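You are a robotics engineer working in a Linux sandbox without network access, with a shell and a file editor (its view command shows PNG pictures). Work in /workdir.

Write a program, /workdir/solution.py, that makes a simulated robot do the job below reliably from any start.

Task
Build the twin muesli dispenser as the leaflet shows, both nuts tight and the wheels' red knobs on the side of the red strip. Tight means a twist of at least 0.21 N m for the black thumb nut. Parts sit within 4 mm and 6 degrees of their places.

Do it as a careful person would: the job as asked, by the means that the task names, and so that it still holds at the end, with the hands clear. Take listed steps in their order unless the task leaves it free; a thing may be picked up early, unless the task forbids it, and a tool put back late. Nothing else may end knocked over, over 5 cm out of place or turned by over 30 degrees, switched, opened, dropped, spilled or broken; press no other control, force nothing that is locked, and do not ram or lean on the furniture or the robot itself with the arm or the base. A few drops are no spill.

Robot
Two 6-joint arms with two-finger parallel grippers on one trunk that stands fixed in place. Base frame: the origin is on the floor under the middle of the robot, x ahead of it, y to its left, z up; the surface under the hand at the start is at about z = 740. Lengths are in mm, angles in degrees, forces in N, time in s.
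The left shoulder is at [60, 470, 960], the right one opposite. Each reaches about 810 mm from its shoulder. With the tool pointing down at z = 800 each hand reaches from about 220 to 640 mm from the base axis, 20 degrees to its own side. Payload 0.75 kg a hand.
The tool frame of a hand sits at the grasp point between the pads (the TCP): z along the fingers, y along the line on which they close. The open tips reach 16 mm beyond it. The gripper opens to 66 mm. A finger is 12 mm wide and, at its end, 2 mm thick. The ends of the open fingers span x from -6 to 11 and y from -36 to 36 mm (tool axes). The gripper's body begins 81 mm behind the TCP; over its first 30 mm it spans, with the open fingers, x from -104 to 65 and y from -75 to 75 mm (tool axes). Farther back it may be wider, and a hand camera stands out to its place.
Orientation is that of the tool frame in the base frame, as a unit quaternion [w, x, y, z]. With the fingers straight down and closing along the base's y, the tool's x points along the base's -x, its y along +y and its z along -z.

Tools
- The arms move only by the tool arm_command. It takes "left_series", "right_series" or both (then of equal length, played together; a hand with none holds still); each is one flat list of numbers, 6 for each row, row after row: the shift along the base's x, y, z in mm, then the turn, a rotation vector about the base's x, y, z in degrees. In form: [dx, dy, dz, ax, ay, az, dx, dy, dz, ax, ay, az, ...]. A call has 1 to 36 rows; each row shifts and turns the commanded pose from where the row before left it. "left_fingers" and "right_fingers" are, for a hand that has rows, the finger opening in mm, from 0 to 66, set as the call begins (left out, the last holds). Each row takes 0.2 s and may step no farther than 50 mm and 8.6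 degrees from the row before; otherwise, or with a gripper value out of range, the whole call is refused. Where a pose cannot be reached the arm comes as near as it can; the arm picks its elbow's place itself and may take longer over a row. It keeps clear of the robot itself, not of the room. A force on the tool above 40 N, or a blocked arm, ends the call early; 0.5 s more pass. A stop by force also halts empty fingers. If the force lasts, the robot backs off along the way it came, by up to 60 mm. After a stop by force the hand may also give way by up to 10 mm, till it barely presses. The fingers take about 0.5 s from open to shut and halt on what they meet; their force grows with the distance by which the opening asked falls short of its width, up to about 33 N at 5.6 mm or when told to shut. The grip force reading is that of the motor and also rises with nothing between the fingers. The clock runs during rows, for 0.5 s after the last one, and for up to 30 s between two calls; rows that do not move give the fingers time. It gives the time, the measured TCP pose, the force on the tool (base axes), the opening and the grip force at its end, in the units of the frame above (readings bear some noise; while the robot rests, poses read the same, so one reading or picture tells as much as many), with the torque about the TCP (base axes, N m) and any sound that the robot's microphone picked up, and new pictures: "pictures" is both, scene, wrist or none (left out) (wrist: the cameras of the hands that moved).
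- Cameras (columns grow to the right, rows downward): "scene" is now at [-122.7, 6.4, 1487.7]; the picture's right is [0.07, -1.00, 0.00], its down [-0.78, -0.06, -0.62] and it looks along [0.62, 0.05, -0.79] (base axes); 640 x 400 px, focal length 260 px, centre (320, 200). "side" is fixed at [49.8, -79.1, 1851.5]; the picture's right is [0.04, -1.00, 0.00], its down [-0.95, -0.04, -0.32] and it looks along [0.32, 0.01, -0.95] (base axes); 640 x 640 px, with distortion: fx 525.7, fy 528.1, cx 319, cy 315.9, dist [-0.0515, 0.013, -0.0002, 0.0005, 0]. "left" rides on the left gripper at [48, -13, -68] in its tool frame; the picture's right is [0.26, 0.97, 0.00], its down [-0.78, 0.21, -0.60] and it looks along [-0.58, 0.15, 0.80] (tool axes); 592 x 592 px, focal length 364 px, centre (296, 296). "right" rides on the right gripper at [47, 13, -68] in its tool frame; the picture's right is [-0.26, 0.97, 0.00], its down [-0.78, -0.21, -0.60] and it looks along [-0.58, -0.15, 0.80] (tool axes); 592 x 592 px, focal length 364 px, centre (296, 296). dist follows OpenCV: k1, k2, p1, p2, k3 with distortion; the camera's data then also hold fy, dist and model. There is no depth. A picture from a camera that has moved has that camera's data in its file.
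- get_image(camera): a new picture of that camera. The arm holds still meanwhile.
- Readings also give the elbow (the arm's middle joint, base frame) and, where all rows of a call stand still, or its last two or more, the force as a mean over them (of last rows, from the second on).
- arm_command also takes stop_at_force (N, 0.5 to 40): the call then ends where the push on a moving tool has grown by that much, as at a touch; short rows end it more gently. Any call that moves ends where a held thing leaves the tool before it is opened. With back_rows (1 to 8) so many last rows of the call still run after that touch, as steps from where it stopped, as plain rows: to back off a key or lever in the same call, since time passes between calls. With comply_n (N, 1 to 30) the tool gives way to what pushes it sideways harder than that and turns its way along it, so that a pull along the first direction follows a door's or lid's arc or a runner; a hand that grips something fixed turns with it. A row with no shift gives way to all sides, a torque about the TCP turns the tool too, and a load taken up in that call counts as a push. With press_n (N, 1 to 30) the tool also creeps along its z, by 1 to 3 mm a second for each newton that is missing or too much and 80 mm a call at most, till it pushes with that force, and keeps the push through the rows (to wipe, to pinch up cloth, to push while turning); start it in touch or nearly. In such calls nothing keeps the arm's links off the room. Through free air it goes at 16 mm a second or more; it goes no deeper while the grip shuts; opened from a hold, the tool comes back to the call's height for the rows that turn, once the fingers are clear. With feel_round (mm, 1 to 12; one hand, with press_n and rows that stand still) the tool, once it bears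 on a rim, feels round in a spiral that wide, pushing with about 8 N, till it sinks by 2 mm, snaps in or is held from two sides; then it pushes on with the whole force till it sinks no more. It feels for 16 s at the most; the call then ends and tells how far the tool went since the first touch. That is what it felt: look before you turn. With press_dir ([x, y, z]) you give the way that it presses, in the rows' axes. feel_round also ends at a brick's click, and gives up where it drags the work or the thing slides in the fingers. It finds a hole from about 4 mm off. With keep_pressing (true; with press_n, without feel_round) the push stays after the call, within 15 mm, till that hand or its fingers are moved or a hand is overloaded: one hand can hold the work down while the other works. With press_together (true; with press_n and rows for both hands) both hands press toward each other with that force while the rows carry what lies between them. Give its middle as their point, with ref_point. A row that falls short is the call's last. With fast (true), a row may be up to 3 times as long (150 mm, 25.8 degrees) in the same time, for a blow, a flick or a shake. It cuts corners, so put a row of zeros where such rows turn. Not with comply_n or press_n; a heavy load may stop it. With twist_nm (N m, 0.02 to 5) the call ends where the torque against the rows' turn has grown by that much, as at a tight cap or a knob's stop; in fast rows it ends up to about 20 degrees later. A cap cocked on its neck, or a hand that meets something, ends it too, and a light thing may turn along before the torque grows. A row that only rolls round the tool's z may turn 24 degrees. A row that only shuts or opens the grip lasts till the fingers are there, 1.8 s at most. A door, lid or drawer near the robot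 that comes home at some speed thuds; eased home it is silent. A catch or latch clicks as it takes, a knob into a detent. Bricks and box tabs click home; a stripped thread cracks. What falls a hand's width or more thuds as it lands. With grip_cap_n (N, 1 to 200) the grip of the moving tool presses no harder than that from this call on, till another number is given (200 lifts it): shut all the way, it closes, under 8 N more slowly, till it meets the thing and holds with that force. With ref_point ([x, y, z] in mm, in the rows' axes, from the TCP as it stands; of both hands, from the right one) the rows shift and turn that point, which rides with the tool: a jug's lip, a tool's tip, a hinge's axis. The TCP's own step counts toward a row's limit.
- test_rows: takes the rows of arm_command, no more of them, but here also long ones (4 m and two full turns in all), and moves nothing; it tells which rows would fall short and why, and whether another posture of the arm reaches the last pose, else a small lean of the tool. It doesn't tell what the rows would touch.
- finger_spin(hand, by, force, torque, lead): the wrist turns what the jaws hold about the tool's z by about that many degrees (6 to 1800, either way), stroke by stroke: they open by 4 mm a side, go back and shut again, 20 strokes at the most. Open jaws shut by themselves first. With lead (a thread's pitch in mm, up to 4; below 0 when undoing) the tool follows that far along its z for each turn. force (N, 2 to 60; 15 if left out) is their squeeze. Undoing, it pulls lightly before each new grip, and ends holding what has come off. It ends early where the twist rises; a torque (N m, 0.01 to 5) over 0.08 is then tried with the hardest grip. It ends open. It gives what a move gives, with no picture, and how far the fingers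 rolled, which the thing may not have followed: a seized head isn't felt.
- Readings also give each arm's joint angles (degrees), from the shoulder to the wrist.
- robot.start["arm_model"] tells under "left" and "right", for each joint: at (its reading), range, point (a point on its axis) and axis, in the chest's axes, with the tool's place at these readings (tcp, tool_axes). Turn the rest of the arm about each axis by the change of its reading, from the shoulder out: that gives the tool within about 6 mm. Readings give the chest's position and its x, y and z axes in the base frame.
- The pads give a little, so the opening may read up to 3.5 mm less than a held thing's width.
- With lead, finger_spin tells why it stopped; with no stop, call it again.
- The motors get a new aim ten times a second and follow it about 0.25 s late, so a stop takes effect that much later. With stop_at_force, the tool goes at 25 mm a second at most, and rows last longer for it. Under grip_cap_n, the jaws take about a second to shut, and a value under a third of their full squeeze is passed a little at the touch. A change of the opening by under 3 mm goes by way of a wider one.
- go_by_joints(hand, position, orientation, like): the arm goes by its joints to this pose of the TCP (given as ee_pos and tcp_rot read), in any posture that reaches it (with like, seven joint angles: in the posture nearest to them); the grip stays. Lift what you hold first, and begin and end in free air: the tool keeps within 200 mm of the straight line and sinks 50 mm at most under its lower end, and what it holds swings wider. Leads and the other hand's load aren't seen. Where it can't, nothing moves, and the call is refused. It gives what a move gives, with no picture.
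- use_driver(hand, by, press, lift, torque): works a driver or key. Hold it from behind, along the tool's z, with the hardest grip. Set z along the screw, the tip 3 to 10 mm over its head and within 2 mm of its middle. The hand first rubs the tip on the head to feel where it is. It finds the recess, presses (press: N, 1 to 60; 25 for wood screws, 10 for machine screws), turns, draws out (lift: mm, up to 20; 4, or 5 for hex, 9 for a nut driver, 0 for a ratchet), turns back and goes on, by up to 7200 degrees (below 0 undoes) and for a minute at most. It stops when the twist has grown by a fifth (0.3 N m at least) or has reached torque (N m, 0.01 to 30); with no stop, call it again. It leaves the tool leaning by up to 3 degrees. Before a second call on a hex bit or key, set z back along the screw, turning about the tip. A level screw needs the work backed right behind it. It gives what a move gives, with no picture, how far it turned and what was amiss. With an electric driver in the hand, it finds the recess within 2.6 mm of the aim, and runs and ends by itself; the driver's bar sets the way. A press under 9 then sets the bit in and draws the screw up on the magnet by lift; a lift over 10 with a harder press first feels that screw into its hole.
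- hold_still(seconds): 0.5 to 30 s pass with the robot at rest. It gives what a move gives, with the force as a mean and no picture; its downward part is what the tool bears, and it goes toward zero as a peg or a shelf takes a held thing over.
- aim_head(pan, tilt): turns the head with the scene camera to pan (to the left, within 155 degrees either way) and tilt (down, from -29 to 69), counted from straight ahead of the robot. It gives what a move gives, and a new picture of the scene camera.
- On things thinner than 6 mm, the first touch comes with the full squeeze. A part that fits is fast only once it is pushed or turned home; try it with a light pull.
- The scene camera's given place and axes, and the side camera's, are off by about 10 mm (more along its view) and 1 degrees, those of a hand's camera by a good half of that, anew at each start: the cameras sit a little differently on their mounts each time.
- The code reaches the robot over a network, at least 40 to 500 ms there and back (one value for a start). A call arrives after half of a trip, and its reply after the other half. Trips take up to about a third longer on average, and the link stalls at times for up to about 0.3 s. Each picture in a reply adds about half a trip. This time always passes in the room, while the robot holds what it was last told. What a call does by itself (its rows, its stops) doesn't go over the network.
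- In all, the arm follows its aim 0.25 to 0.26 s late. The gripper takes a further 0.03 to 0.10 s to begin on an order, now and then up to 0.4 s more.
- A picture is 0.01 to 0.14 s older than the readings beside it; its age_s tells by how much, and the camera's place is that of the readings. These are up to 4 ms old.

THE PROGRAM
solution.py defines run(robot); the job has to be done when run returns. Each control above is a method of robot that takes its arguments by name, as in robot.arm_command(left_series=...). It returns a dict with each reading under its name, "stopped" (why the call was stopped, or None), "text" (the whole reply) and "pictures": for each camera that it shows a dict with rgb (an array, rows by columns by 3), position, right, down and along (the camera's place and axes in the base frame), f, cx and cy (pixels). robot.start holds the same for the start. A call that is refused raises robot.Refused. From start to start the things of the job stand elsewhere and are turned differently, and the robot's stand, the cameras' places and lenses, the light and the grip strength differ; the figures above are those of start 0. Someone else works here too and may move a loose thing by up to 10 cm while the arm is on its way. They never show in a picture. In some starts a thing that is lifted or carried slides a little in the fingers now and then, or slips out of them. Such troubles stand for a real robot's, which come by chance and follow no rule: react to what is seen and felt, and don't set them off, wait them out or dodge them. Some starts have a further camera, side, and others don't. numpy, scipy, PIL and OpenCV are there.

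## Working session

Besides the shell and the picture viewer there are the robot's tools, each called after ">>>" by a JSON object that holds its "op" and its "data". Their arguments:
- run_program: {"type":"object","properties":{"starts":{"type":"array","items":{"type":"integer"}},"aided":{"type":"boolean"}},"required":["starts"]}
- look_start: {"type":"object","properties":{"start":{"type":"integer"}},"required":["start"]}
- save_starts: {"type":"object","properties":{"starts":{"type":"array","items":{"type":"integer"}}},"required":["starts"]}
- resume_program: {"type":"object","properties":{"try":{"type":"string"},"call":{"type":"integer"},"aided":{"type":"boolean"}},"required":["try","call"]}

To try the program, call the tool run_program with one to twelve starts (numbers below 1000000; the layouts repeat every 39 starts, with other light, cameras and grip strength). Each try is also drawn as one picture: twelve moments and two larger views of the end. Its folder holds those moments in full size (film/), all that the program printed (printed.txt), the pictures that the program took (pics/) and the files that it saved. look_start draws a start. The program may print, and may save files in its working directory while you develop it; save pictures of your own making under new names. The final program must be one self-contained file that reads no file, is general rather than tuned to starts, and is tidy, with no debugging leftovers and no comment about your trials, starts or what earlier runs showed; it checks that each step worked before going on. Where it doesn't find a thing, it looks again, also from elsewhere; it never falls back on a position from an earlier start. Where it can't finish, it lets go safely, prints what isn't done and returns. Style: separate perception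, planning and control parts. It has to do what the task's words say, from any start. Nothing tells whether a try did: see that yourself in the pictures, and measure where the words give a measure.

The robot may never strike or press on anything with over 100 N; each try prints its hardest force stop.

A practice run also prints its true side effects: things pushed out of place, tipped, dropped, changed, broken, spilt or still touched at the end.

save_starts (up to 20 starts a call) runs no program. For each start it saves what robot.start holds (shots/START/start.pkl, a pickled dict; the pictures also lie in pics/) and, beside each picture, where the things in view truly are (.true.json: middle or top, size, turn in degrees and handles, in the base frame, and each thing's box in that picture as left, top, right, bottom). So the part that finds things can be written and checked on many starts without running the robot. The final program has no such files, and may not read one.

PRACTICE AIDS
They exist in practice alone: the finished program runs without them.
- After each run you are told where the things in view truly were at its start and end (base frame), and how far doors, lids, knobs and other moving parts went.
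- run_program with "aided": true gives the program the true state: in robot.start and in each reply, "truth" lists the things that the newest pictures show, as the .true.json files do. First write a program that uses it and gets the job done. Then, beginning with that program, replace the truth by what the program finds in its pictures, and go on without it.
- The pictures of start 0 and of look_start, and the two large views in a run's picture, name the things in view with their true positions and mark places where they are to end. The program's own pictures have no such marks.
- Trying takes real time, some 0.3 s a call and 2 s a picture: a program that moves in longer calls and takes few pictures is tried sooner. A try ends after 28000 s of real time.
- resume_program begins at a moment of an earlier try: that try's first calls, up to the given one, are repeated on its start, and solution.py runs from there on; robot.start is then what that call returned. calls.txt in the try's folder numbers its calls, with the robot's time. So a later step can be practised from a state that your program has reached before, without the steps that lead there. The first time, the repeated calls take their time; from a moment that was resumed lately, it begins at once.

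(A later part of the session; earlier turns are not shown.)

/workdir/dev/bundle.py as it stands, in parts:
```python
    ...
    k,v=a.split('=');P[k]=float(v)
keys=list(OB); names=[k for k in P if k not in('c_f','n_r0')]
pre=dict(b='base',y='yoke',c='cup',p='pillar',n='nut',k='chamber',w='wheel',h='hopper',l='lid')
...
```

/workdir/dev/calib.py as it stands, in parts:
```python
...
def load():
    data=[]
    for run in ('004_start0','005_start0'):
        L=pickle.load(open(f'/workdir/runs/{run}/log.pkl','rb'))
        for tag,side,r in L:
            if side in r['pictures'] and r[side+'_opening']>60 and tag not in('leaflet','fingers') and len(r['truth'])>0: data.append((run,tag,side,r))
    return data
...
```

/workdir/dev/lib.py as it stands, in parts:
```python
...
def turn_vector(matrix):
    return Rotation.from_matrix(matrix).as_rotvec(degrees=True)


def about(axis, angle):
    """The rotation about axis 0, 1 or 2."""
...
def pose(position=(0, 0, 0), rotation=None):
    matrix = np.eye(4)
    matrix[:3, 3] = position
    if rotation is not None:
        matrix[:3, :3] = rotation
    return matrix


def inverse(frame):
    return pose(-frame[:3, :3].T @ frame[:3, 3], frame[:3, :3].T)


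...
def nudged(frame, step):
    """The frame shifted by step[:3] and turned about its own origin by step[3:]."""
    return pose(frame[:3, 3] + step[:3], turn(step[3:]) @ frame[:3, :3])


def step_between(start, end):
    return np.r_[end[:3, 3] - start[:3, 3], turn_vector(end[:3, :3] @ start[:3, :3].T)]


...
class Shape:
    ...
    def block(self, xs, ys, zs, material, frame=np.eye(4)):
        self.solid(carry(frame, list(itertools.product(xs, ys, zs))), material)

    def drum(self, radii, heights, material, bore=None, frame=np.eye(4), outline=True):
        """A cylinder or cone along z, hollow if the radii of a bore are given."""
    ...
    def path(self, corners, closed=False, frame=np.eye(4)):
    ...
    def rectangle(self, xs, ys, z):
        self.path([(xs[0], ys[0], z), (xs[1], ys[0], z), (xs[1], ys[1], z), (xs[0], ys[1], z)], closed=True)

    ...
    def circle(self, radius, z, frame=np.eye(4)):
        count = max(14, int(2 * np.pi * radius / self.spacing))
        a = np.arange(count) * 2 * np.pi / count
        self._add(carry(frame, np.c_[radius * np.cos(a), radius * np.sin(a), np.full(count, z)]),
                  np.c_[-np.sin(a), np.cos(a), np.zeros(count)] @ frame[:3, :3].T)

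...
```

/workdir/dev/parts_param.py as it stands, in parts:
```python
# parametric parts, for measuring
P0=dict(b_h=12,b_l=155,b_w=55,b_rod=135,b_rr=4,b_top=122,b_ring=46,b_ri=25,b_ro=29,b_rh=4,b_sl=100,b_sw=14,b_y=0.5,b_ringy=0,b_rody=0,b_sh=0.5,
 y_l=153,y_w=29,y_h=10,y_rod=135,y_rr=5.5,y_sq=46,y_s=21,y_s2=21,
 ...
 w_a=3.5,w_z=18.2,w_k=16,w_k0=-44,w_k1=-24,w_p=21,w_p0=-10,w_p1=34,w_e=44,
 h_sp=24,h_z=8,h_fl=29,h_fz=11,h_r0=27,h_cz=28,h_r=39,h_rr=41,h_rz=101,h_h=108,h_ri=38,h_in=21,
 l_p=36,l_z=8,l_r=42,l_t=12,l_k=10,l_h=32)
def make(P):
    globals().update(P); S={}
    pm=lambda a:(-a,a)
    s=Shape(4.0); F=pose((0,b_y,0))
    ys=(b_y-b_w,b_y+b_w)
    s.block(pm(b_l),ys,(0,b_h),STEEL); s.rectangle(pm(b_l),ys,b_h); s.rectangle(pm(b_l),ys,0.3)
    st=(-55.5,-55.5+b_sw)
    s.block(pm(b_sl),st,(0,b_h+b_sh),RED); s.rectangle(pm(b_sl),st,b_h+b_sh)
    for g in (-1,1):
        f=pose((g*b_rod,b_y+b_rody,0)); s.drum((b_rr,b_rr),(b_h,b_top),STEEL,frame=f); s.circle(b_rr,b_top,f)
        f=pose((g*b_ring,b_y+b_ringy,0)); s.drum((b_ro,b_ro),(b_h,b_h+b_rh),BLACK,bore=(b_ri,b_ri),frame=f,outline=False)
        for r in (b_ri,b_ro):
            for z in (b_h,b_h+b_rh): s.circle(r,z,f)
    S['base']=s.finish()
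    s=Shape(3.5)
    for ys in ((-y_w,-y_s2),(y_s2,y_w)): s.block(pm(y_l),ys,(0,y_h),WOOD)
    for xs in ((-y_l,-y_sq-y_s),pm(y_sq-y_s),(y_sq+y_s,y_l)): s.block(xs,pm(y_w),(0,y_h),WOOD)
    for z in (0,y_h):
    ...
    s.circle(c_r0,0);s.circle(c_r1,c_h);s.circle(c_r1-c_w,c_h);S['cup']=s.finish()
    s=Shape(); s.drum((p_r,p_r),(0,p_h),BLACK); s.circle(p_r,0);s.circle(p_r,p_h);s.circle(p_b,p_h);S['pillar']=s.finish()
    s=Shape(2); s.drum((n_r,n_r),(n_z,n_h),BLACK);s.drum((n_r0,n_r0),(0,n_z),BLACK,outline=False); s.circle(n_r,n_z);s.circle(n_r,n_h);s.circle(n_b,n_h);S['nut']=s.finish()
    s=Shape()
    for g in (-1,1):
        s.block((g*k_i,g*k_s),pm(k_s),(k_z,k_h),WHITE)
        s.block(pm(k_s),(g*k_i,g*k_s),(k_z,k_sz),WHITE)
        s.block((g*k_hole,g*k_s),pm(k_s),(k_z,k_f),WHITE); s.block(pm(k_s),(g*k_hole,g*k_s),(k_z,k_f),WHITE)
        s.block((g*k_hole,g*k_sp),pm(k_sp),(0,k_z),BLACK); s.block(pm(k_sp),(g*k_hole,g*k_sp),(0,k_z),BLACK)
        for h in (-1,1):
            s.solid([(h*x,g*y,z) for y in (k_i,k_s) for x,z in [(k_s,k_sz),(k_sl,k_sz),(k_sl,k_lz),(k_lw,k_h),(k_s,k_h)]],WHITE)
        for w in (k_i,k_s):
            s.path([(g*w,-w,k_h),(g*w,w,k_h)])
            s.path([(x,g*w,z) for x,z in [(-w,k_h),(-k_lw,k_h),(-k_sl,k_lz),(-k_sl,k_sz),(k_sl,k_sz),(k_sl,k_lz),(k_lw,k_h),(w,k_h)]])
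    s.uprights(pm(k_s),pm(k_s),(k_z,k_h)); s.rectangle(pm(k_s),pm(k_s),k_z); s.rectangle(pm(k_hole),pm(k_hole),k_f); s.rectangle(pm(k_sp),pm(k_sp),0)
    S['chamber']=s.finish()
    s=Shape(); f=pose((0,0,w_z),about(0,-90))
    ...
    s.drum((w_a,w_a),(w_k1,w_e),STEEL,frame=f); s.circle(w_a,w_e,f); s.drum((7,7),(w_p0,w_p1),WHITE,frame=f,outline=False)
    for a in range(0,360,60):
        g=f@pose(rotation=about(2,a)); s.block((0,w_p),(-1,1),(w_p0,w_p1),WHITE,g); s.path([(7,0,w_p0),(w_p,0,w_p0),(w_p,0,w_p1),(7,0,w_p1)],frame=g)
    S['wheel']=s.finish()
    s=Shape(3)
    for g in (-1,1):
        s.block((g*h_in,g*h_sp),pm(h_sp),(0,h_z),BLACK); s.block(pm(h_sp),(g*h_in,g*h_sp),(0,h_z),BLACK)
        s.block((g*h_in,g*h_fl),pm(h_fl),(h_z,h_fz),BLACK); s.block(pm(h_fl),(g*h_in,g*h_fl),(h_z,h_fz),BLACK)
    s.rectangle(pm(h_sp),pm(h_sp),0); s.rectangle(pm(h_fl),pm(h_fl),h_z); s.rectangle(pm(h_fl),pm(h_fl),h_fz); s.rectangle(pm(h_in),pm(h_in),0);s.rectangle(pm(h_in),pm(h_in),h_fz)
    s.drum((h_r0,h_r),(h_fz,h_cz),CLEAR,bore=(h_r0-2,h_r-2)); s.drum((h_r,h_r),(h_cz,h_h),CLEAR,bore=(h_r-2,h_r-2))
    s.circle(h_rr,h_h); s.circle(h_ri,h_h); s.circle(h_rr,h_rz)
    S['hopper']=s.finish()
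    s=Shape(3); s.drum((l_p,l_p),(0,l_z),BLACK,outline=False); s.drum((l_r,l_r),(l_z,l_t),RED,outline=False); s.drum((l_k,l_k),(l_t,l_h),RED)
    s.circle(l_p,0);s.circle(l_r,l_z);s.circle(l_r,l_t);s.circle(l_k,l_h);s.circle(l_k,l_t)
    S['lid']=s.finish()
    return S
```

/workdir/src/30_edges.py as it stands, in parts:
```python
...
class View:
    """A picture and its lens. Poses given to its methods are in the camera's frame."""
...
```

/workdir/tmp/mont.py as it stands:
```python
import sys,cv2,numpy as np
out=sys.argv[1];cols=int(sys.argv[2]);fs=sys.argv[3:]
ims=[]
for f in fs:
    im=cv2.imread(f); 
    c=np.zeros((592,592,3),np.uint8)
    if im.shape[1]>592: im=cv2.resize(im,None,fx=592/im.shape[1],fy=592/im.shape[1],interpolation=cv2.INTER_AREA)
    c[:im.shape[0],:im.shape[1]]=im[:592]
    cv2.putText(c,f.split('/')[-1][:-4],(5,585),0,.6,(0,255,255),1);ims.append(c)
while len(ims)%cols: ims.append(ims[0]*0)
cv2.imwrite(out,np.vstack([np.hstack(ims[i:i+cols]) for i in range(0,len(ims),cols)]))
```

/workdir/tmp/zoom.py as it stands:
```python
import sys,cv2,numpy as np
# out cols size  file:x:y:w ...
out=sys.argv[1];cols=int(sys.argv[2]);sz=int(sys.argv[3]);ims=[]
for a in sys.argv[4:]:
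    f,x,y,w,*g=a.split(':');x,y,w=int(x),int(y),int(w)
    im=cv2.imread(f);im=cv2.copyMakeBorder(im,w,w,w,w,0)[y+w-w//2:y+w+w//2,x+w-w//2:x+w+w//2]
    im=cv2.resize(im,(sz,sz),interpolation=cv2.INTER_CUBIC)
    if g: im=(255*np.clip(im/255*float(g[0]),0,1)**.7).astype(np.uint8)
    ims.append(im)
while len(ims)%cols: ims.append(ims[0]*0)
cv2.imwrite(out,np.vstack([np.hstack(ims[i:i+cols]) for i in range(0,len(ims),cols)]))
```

View /workdir/tmp/a.png

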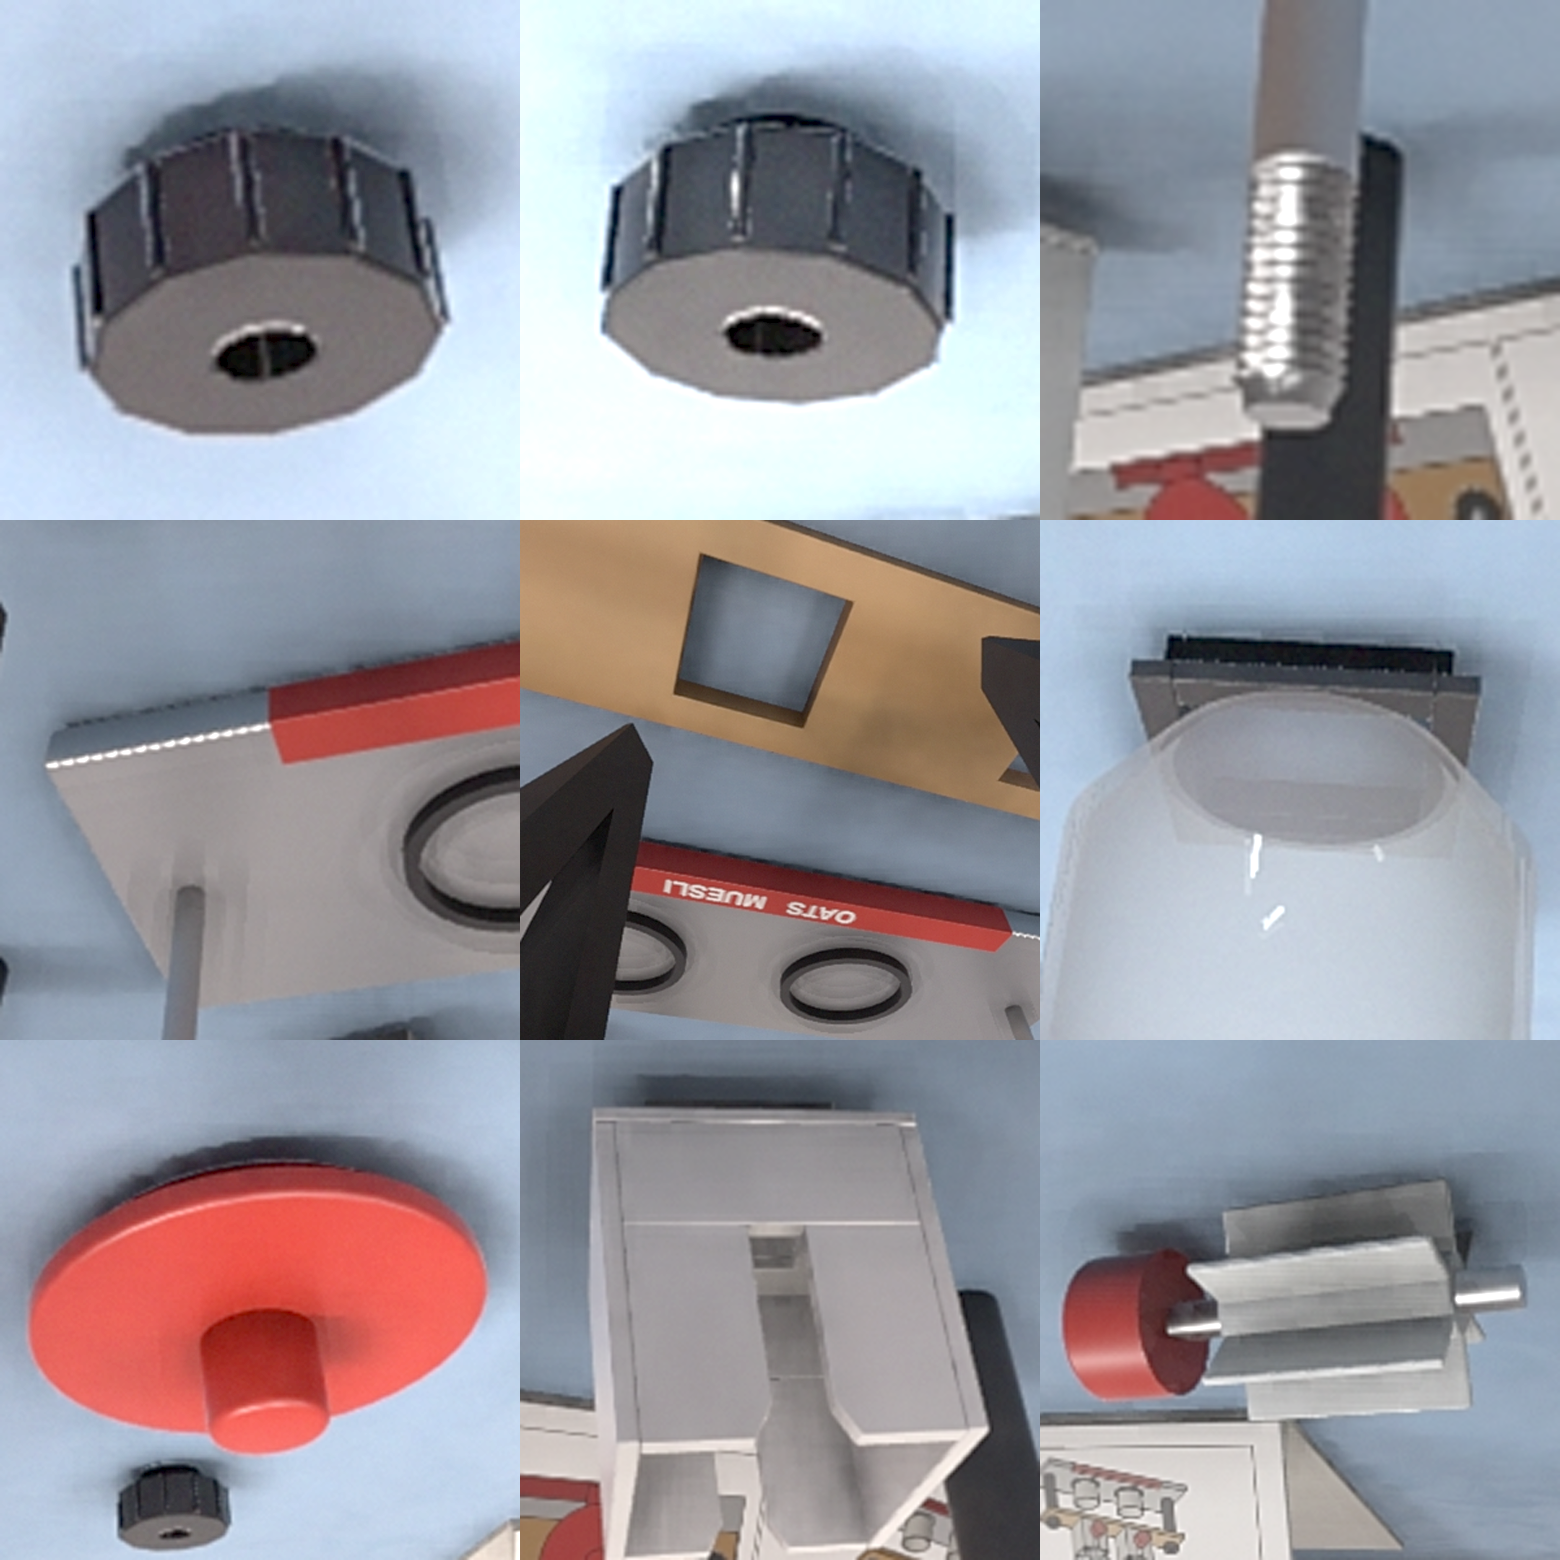

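```bash
cd /workdir/dev; python3 - <<'E'
s=open('parts_param.py').read()
s=s.replace("s.rectangle(pm(b_l),ys,0.3)","s.rectangle(pm(b_l),ys,b_z)").replace("s.block(pm(b_l),ys,(0,b_h),STEEL)","s.block(pm(b_l),ys,(b_z,b_h),STEEL)").replace("b_sh=0.5,","b_sh=0.5,b_z=2,b_s0=-55.5,b_tip=3,b_tz=120.5,")
s=s.replace("st=(-55.5,-55.5+b_sw)","st=(b_s0,-55.5+b_sw)").replace("s.block(pm(b_sl),st,(0,b_h+b_sh),RED)","s.block(pm(b_sl),st,(b_z,b_h+b_sh),RED);s.path([(-b_sl,b_s0,b_h),(-b_sl,b_s0,b_z),(b_sl,b_s0,b_z),(b_sl,b_s0,b_h)])")
s=s.replace("s.drum((b_rr,b_rr),(b_h,b_top),STEEL,frame=f); s.circle(b_rr,b_top,f)","s.drum((b_rr,b_rr),(b_h,b_tz),STEEL,frame=f); s.circle(b_tip,b_top,f)")
s=s.replace("s.rectangle(pm(h_in),pm(h_in),0);s.rectangle(pm(h_in),pm(h_in),h_fz)","s.rectangle(pm(h_in),pm(h_in),0);s.circle(h_c,h_fz);s.circle(h_r,h_cz)").replace("h_in=21,","h_in=21,h_c=24.5,")
s=s.replace("s.circle(h_r,h_cz)","pass")
s=s.replace("s.block((g*k_hole,g*k_sp),pm(k_sp),(0,k_z),BLACK); s.block(pm(k_sp),(g*k_hole,g*k_sp),(0,k_z),BLACK)","s.block((g*k_hole,g*k_sp),pm(k_sp),(0,k_z),STEEL); s.block(pm(k_sp),(g*k_hole,g*k_sp),(0,k_z),STEEL)")
open('parts_param.py','w').write(s)
s=open('bundle.py').read()
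s=s.replace("names=[k for k in P if k not in('c_f','n_r0')]","P={**pp.P0,**P};names=[k for k in P if k not in('c_f','n_r0','b_top','y_h','c_h','p_h','n_h','k_h','h_h','l_h','b_tz','b_ringy','b_rody')]")
open('bundle.py','w').write(s)
E
export OMP_NUM_THREADS=1; time python3 bundle.py "[1.5,1.5,1.2,1.2,1,1,1,1]" b_top=122 y_h=10 c_h=42 p_h=80 n_h=17 k_h=74 h_h=108 l_h=32 b_h=14 b_l=155 b_y=0.5 b_ringy=0 b_rody=0 b_ri=24.5 b_ro=28.5 b_rh=5 c_w=2.5 c_r1=28 k_z=12 k_sz=36 h_r=39.5; cd ../tmp;  python3 mont.py a.png 3 f33.png f34.png f9.png f36.png f20.png f22.png
```

```text
1.5 0.7312875836704246
1.5 0.794584578210818
1.2 0.806993341746413
1.2 0.8097575067050281
1 0.810349414663266
1 0.8113378748441211
1 0.8129587984456177
1 0.8131648306396283
b_h=13.58 b_l=154.34 b_w=54.60 b_rod=135.08 b_rr=3.88 b_top=122.00 b_ring=50.01 b_ri=24.98 b_ro=28.86 b_rh=5.25 b_sl=99.97 b_sw=14.28 b_y=0.86 b_ringy=0.00 b_rody=0.00 b_sh=1.14 b_z=3.08 b_s0=-55.23 b_tip=2.99 b_tz=120.50 y_l=152.78 y_w=28.79 y_h=10.00 y_rod=134.88 y_rr=4.70 y_sq=49.99 y_s=18.68 y_s2=18.65 c_r0=22.76 c_r1=28.03 c_h=42.00 c_w=2.59 c_f=2.50 p_r=11.70 p_b=4.29 p_h=80.00 n_r=14.72 n_z=5.63 n_h=17.00 n_b=3.92 n_r0=9.00 k_s=27.90 k_i=24.58 k_z=12.35 k_h=74.00 k_sp=17.36 k_sl=4.78 k_sz=35.87 k_lw=8.04 k_lz=68.53 k_f=14.85 k_hole=14.69 w_a=3.93 w_z=18.59 w_k=14.51 w_k0=-43.65 w_k1=-25.93 w_p=21.02 w_p0=-12.44 w_p1=32.36 w_e=43.74 h_sp=23.33 h_z=8.10 h_fl=27.96 h_fz=11.63 h_r0=27.15 h_cz=30.19 h_r=40.98 h_rr=41.12 h_rz=101.03 h_h=108.00 h_ri=37.98 h_in=21.04 h_c=24.48 l_p=34.50 l_z=8.12 l_r=41.64 l_t=12.36 l_k=10.40 l_h=32.00
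('base', 411, -42) [410.97 -41.57] -86.7; ('yoke', 271, -24) [271.21 -23.76] -88.8; ('cup', 283, 258) [283.24 257.87] -58.0; ('pillar', 576, -55) [575.66 -55.16] 95.0; ('chamber', 370, 222) [369.64 221.67] -176.2; ('wheel', 560, 228) [559.63 228.19] 3.1; ('hopper', 583, 366) [583.32 365.85] 18.1; ('lid', 302, 436) [302.27 436.18] -79.0; ('cup', 305, -274) [ 304.99 -273.9 ] -65.0; ('pillar', 461, -259) [ 461.46 -259.  ] 14.0; ('chamber', 541, -140) [ 541.56 -140.03] -72.5; ('wheel', 333, -361) [ 332.82 -360.85] -106.5; ('hopper', 362, -461) [ 362.26 -461.36] -91.7; ('lid', 495, -345) [ 494.77 -345.29] -170.0; ('nut', 568, 86) [567.75  85.96] 131.0; ('nut', 591, -353) [ 590.83 -353.02] 163.0; ('cup', 311, 303) [310.88 302.88] -51.0; ('cup', 321, 319) [320.72 319.34] -49.0; ('hopper', 360, -463) [ 360. -463.] -91.0; 
real	1m26.365s
user	1m23.903s
sys	0m1.656s
```

View /workdir/tmp/a.png

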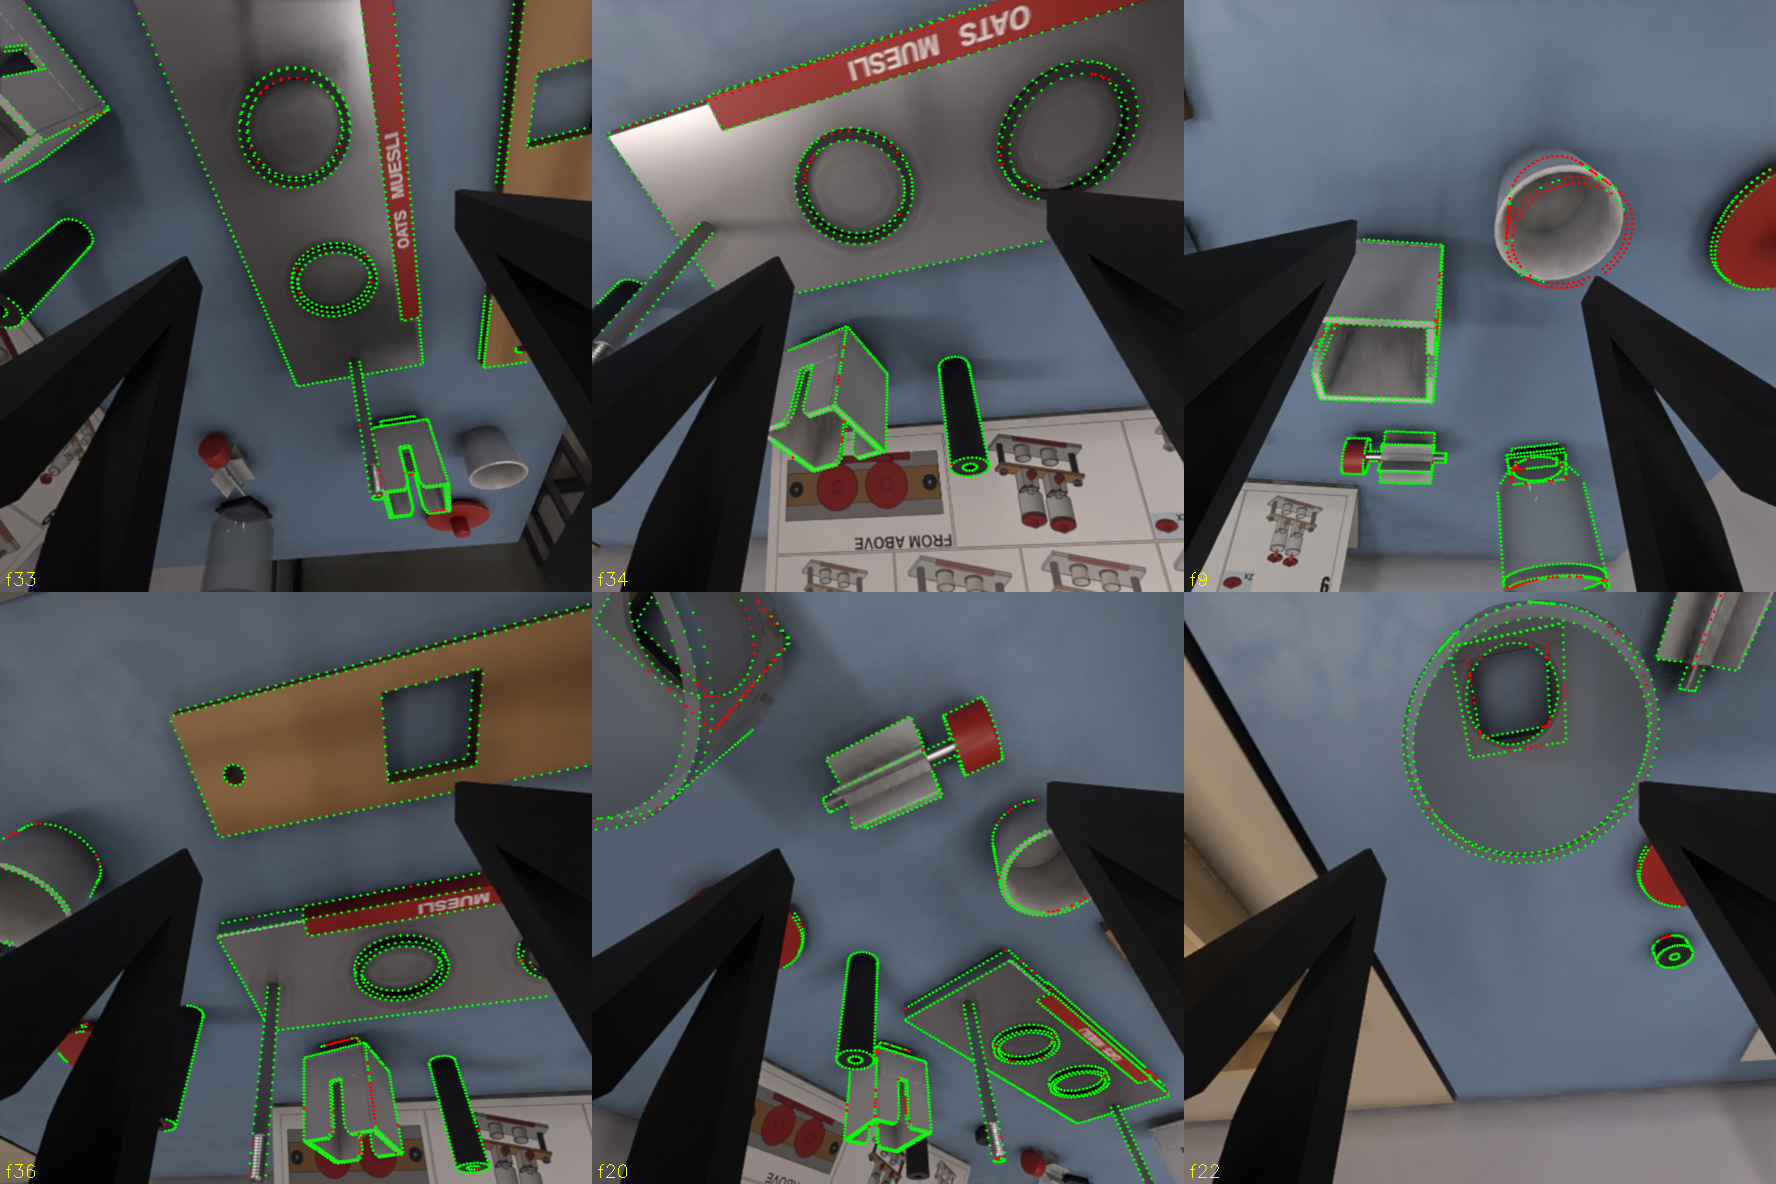

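```bash
cd /workdir/dev; cat > errm.py <<'E'
from calib import *
from scipy.optimize import least_squares
data=load();P,out,OB=pickle.load(open('/workdir/tmp/P.pkl','rb'))
def chain(q,s):
    T=pose((60,-470*s,960),about(2,s*q[0]));F=[(T[:3,3],T[:3,2]*s)]
    T=T@pose(rotation=about(1,q[1]));F.append((T[:3,3],T[:3,1]))
    T=T@pose((60,0,300),about(1,q[2]));F.append((T[:3,3],T[:3,1]))
    T=T@pose((0,0,300),about(2,s*q[3]));F.append((T[:3,3],T[:3,2]*s))
    T=T@pose(rotation=about(1,q[4]));F.append((T[:3,3],T[:3,1]))
    T=T@pose(rotation=about(2,s*q[5]));F.append((T[:3,3],T[:3,2]*s))
    return T@pose((0,0,199.7)),F
def jac(q,s):
    T,F=chain(q,s); return np.array([np.r_[np.radians(np.cross(a,T[:3,3]-p)),a] for p,a in F]).T
def grav(q,s):
    T,F=chain(q,s); e=F[2][0];w=F[3][0];sh=F[0][0]
    ms=[((sh+e)/2,.8,1),((e+w)/2,.7,2),((w+T[:3,3])/2,.8,5)]
    return np.array([sum(a@np.cross(c-p,[0,0,-m*9.81])/1000 for c,m,k in ms if k>=j) for j,(p,a) in enumerate(F)])
for side in('left','right'):
    s=1 if side=='right' else -1
    D=[]
    for o in out:
        run,tag,sd,r=data[o['k']]
        if sd!=side or o['k']==9: continue
        v=View(r['pictures'][side]);q=np.delete(r[side+'_joint angles'],2)
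        D.append((o['k'],q,v.stated,o['C'],r))
    M0=np.mean([inverse(chain(q,s)[0])@St for k,q,St,C,r in D],0);M0[:3,:3]=Rotation.from_matrix(M0[:3,:3]).as_matrix()
    print(side,M0[:3,3],turn_vector(M0[:3,:3]))
    def model(x,q,St,mode):
        Tt=St@inverse(M0); M=nudged(M0,x[:6]); J=jac(q,s)
        e=np.zeros(6)
        if 'o' in mode: e+=J@x[6:12]
        if 'g' in mode: e+=J@(x[12:18]*grav(q,s))
        if 'b' in mode: e+=x[18:24]
        if 't' in mode: e[3:]+=Tt[:3,:3]@x[24:27]
        if 'r' in mode: e[3:]+=(J@x[27:33])[3:]
        return nudged(Tt,e)@M
    for mode in ('o','og','b','ob','ogb','ogr','ogt','bt'):
        f=lambda x:np.r_[np.concatenate([step_between(model(x,q,St,mode),C)*[1,1,1,3,3,3] for k,q,St,C,r in D]),x*.02]
        R=least_squares(f,np.zeros(33),loss='soft_l1');res=R.fun[:-33].reshape(-1,6)/[1,1,1,3,3,3]
        print(mode,'rms',res.std(0),'mount',R.x[:6],'off',R.x[6:12],'g',R.x[12:18],'b',R.x[18:24],R.x[24:])
        if mode=='og':
            for d,e in zip(D,res): print('   ',d[0],d[1],e)
E
python3 errm.py
```

```text
left [ 48.01 -12.44 -67.6 ] [-31.16 -23.96  72.37]
o rms [0.99 0.65 0.88 0.21 0.44 0.15] mount [ 9.04  6.62 -1.64 -0.95 -0.3   8.99] off [ 1.05  0.27 -0.3  -3.05  0.08  6.3 ] g [0. 0. 0. 0. 0. 0.] b [0. 0. 0. 0. 0. 0.] [0. 0. 0. 0. 0. 0. 0. 0. 0.]
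og rms [0.98 0.61 0.83 0.19 0.44 0.16] mount [ 8.24  1.38 -2.37 -0.96 -0.27  3.62] off [ 1.05  0.72 -0.38 -3.06  0.15  0.93] g [-0.   -0.04 -0.01 -0.6   0.02  0.  ] b [0. 0. 0. 0. 0. 0.] [0. 0. 0. 0. 0. 0. 0. 0. 0.]
    0 [ 37.6  16.7 104.1   0.6  58.6  37.4] [ 0.16  0.26 -0.14 -0.1   0.03  0.05]
    1 [ 38.9  14.8 104.5  -0.8  61.1  99. ] [ 0.08 -0.42 -0.53  0.03 -0.14  0.03]
    2 [ 38.3  14.7 104.1   1.1  62.4 -22.3] [ 0.14 -0.41  0.01  0.25  0.07  0.03]
    4 [25.9 48.  53.5 -0.4 79.8 86. ] [ 0.6  -0.14 -0.2  -0.01 -0.08  0.02]
    5 [ 25.5  47.8  52.    1.2  81.8 -34.7] [ 1.22 -0.39  0.48  0.15  0.38 -0.04]
    6 [10.9 41.7 56.1  0.7 82.1 10.7] [-0.6  -0.27  1.15 -0.27 -0.06 -0.01]
    7 [11.2 40.1 58.2 -0.3 82.8 71.1] [-0.35 -1.28  1.   -0.06 -0.12  0.04]
    8 [ 11.   40.   56.    1.1  85.6 -49.3] [-0.68 -0.    0.61 -0.16  0.07 -0.04]
    10 [  7.3  -3.  138.7   1.2  44.    6.3] [-1.34 -1.29  0.03 -0.18 -0.23  0.07]
    12 [34.8 54.5 40.9  0.6 84.6 34.6] [ 0.08  0.31 -1.23  0.03 -0.27 -0.08]
    13 [46.4 18.4 85.5  0.2 76.5 46.4] [ 0.21 -0.6  -0.98  0.09 -0.   -0.09]
    14 [ 30.6   9.4 112.2   0.7  58.9  30.4] [-0.24 -0.06  0.23 -0.12  0.02  0.01]
    15 [ 59.1   5.7 114.8   0.2  59.5  59.1] [ 0.82  0.15 -1.01  0.12 -0.06  0.02]
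    40 [ 10.4  13.7 131.3  16.6   5.1 -17. ] [-0.81 -1.62 -0.23  0.15 -0.39  0.64]
    41 [ 23.5  16.5 123.3 -63.5  19.4  89.5] [-0.39  0.44  0.85  0.03  0.14  0.12]
    43 [  6.6  38.3  86.8  31.5  53.6 -93.2] [ 3.02 -0.77  1.31 -0.02  1.78 -0.05]
    45 [45.3 50.7 60.7  2.1 33.9 -2.1] [ 1.52  0.59 -1.68  0.41 -0.18  0.26]
    46 [ 47.1  12.  118.    3.9  20.   -4.3] [ 1.33  0.53 -0.58  0.47 -0.16  0.05]
    47 [  12.     2.2  143.    57.3   31.4 -106.6] [-0.13 -0.39  0.77  0.22 -0.22 -0.1 ]
b rms [1.33 2.31 1.7  0.33 0.85 0.65] mount [ 7.61 -0.42 -2.02 -0.64 -0.43  2.55] off [ 0.  0. -0.  0. -0.  0.] g [ 0. -0. -0. -0. -0.  0.] b [ 0.78 -0.19 -1.61  2.52 -0.91 -2.46] [0. 0. 0. 0. 0. 0. 0. 0. 0.]
ob rms [0.75 0.42 0.76 0.1  0.44 0.15] mount [ 8.66  2.19 -2.26 -0.77 -0.24  4.11] off [ 0.84  0.12  0.07 -2.83  0.24  1.05] g [ 0.  0. -0.  0. -0.  0.] b [ 1.99 -2.4   0.07  0.2  -0.37  0.11] [0. 0. 0. 0. 0. 0. 0. 0. 0.]
ogb rms [0.8  0.43 0.68 0.09 0.44 0.15] mount [ 8.58  1.55 -2.18 -0.76 -0.24  3.5 ] off [ 0.83  0.68 -0.44 -2.86  0.13  0.38] g [-0.   -0.06  0.2  -0.18 -0.15 -0.  ] b [ 2.11 -2.66  1.8   0.11 -0.46  0.16] [0. 0. 0. 0. 0. 0. 0. 0. 0.]
ogr rms [0.91 0.62 0.77 0.15 0.44 0.17] mount [ 9.28 12.74 -1.66 -0.78 -0.44 14.98] off [ 0.91  0.53 -0.16 -2.64  0.19  5.82] g [-0.   -0.03 -0.08  0.04  0.4   0.  ] b [-0.  0.  0. -0.  0.  0.] [ 0.   -0.   -0.   -0.57  0.16  0.16 -0.47 -0.43  5.82]
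ogt rms [0.98 0.61 0.83 0.18 0.45 0.17] mount [ 2.23  0.35 -6.65 -1.88  4.59  4.  ] off [ 1.05  0.71 -0.37 -3.06  0.13 -6.39] g [-0.   -0.04 -0.01 -0.8   0.06 -0.  ] b [ 0. -0. -0.  0. -0. -0.] [ 1.13 -4.8  -7.6   0.    0.    0.    0.    0.    0.  ]
bt rms [1.31 2.28 1.69 0.32 0.86 0.64] mount [15.8  -1.47  5.84 -6.99 -6.35  8.33] off [-0. -0. -0.  0.  0. -0.] g [ 0. -0. -0.  0.  0.  0.] b [ 0.62 -0.2  -1.5   2.51 -1.05 -2.29] [ 6.12  6.18 -5.72  0.    0.    0.    0.    0.    0.  ]
right [ 48.19  12.58 -68.68] [-25.66 -33.36 100.84]
o rms [0.35 0.77 0.33 0.18 0.08 0.07] mount [ 0.2  -6.82  4.49  0.68 -0.6  -1.56] off [ 0.44 -0.11  0.27 -0.84 -0.84 -0.67] g [0. 0. 0. 0. 0. 0.] b [0. 0. 0. 0. 0. 0.] [0. 0. 0. 0. 0. 0. 0. 0. 0.]
og rms [0.34 0.77 0.33 0.17 0.07 0.07] mount [  0.5  -11.18   4.9    0.63  -0.62  -6.71] off [ 0.43 -0.29  0.25 -0.82 -0.83  4.46] g [0.   0.02 0.01 0.43 0.16 0.  ] b [0. 0. 0. 0. 0. 0.] [0. 0. 0. 0. 0. 0. 0. 0. 0.]
    16 [33.9 54.8 37.8 -0.2 87.5 33.8] [-0.35 -0.56  0.41  0.04 -0.03 -0.06]
    17 [ 33.8  53.1  40.3   0.6  88.3 -26. ] [-0.43 -0.48  0.07 -0.02  0.   -0.04]
    18 [34.1 52.5 39.8 -0.8 89.1 94.1] [-0.25 -0.74  0.05  0.06  0.08 -0.01]
    19 [ 19.7   1.7 130.3   0.1  47.5  19.5] [ 0.17  0.19 -0.36 -0.02  0.02 -0.01]
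    20 [ 19.7  -1.5 130.6   0.9  51.8 -40.8] [-0.09  0.43  0.12 -0.06  0.01 -0.02]
    21 [ 20.7  -2.  130.8  -1.2  51.7  81.4] [-0.28  0.26 -0.24 -0.06 -0.03  0.07]
    22 [ -0.5  -2.  123.4   0.4  58.1  -0.8] [-0.34 -0.1   0.38 -0.05 -0.04  0.03]
    23 [ -0.6  -4.8 123.6   0.9  62.9 -60.8] [-0.38 -0.42  0.33 -0.   -0.03  0.01]
    24 [  0.1  -5.4 123.5  -0.6  62.1  60.1] [-0.54 -0.01  0.35 -0.07 -0.02  0.12]
    25 [ 36.9   4.3 126.6  -0.2  48.6  37. ] [ 0.12  0.83  0.25 -0.02  0.04  0.  ]
    26 [14.9 27.9 92.5  0.  59.2 14.7] [-0.98 -1.98 -0.78  0.52 -0.28  0.23]
    28 [26.7 26.1 91.1  0.  62.5 26.6] [-0.07  0.03 -0.49 -0.09 -0.05 -0.  ]
    29 [ 34.4  24.3 107.1   1.9  18.5  -2. ] [-0.11  0.33 -0.05 -0.07 -0.02 -0.12]
    30 [ 20.3  31.6 103.  -31.1  27.   58.5] [-0.98 -1.87  0.61  0.59 -0.04  0.12]
    31 [ 16.1  13.3 134.9   4.6   6.5  -4.8] [ 0.11 -0.27 -0.25 -0.04  0.02  0.06]
    32 [ 38.7  17.   99.5   4.9  54.7 -23.6] [ 0.12  0.16  0.22  0.   -0.02 -0.01]
    33 [ 46.9  36.1  67.5   1.2  77.2 -43.4] [ 0.1   0.4   0.09 -0.03  0.04 -0.04]
    34 [50.3 40.4 65.4 -0.3 74.6 50.1] [ 0.52  0.31  0.11 -0.1   0.09 -0.03]
    35 [50.3 39.  53.8 -0.3 89.  50.1] [-0.13 -0.05 -0.11  0.   -0.01  0.  ]
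    36 [ 58.9  21.2 104.2  -0.5  55.7  59.2] [ 0.02  0.97 -0.33 -0.08 -0.01 -0.04]
    37 [ 59.7  22.6 100.7   0.7  57.1 -30.5] [-0.29  1.14 -0.41 -0.08 -0.08 -0.07]
    38 [62.6 33.2 93.3 -0.1 53.7 32.8] [ 0.13  0.98 -0.22 -0.02  0.01 -0.03]
    39 [62.7 22.4 80.8  0.  78.3 32.8] [-0.04  0.58  0.03  0.01  0.   -0.03]
b rms [0.53 0.86 0.6  0.33 0.12 0.24] mount [-0.33 -6.98  3.92  0.68 -0.67 -2.07] off [-0. -0.  0. -0.  0. -0.] g [-0.  0. -0. -0. -0.  0.] b [ 0.1   1.3  -0.97 -0.22 -0.88  0.98] [0. 0. 0. 0. 0. 0. 0. 0. 0.]
ob rms [0.26 0.42 0.3  0.17 0.07 0.07] mount [ 0.25 -8.68  4.51  0.66 -0.57 -3.72] off [ 0.22  0.01 -0.   -0.77 -0.79  1.74] g [ 0.  0. -0.  0.  0. -0.] b [-2.    0.58 -0.26 -0.09 -0.01  0.49] [0. 0. 0. 0. 0. 0. 0. 0. 0.]
ogb rms [0.24 0.43 0.3  0.16 0.07 0.08] mount [ 0.21 -8.36  4.74  0.66 -0.58 -3.33] off [ 0.21  0.17 -0.16 -0.75 -0.87  1.35] g [ 0.   -0.02  0.06  0.8   0.11  0.  ] b [-2.05  0.59  0.51 -0.11 -0.03  0.52] [0. 0. 0. 0. 0. 0. 0. 0. 0.]
ogr rms [0.35 0.66 0.31 0.12 0.08 0.08] mount [ -0.52 -22.07   5.13   0.54  -0.73 -19.69] off [ 0.36 -0.25  0.18 -0.64 -0.61  8.8 ] g [ 0.    0.02 -0.01  2.34  0.41 -0.  ] b [ 0.  0. -0.  0.  0. -0.] [-0.    0.   -0.    0.26  0.57  0.57 -0.11 -1.34  8.8 ]
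ogt rms [0.34 0.78 0.33 0.17 0.07 0.07] mount [-4.5  -8.93  1.48  2.06  3.82 -6.33] off [ 0.43 -0.28  0.25 -0.83 -0.81 11.75] g [0.   0.02 0.01 0.9  0.18 0.  ] b [-0. -0. -0.  0. -0.  0.] [-1.55 -4.41 -7.71  0.    0.    0.    0.    0.    0.  ]
bt rms [0.53 0.88 0.56 0.32 0.11 0.22] mount [-14.67   8.73  -1.93  -5.36   4.93  29.64] off [ 0. -0.  0. -0. -0. -0.] g [ 0. -0. -0.  0. -0.  0.] b [ 0.17  1.34 -1.3  -0.45 -0.81  1.18] [  6.09  -5.58 -31.49   0.     0.     0.     0.     0.     0.  ]
```

```bash
cd /workdir; A=runs/005_start0/pics; python3 tmp/zoom.py tmp/a.png 3 592 $A/040_right.png:296:296:592:2 $A/030_right.png:296:296:592:2 $A/033_right.png:296:296:592:2 $A/035_right.png:296:296:592:2 $A/036_right.png:296:296:592:2 $A/039_right.png:296:296:592:2; python3 tmp/zoom.py tmp/b.png 4 440 $A/040_right.png:180:290:110:2.5 $A/040_right.png:480:215:110:2.5 $A/044_left.png:145:245:110:2.5 $A/044_left.png:425:310:110:2.5
```

```text
(no output)
```

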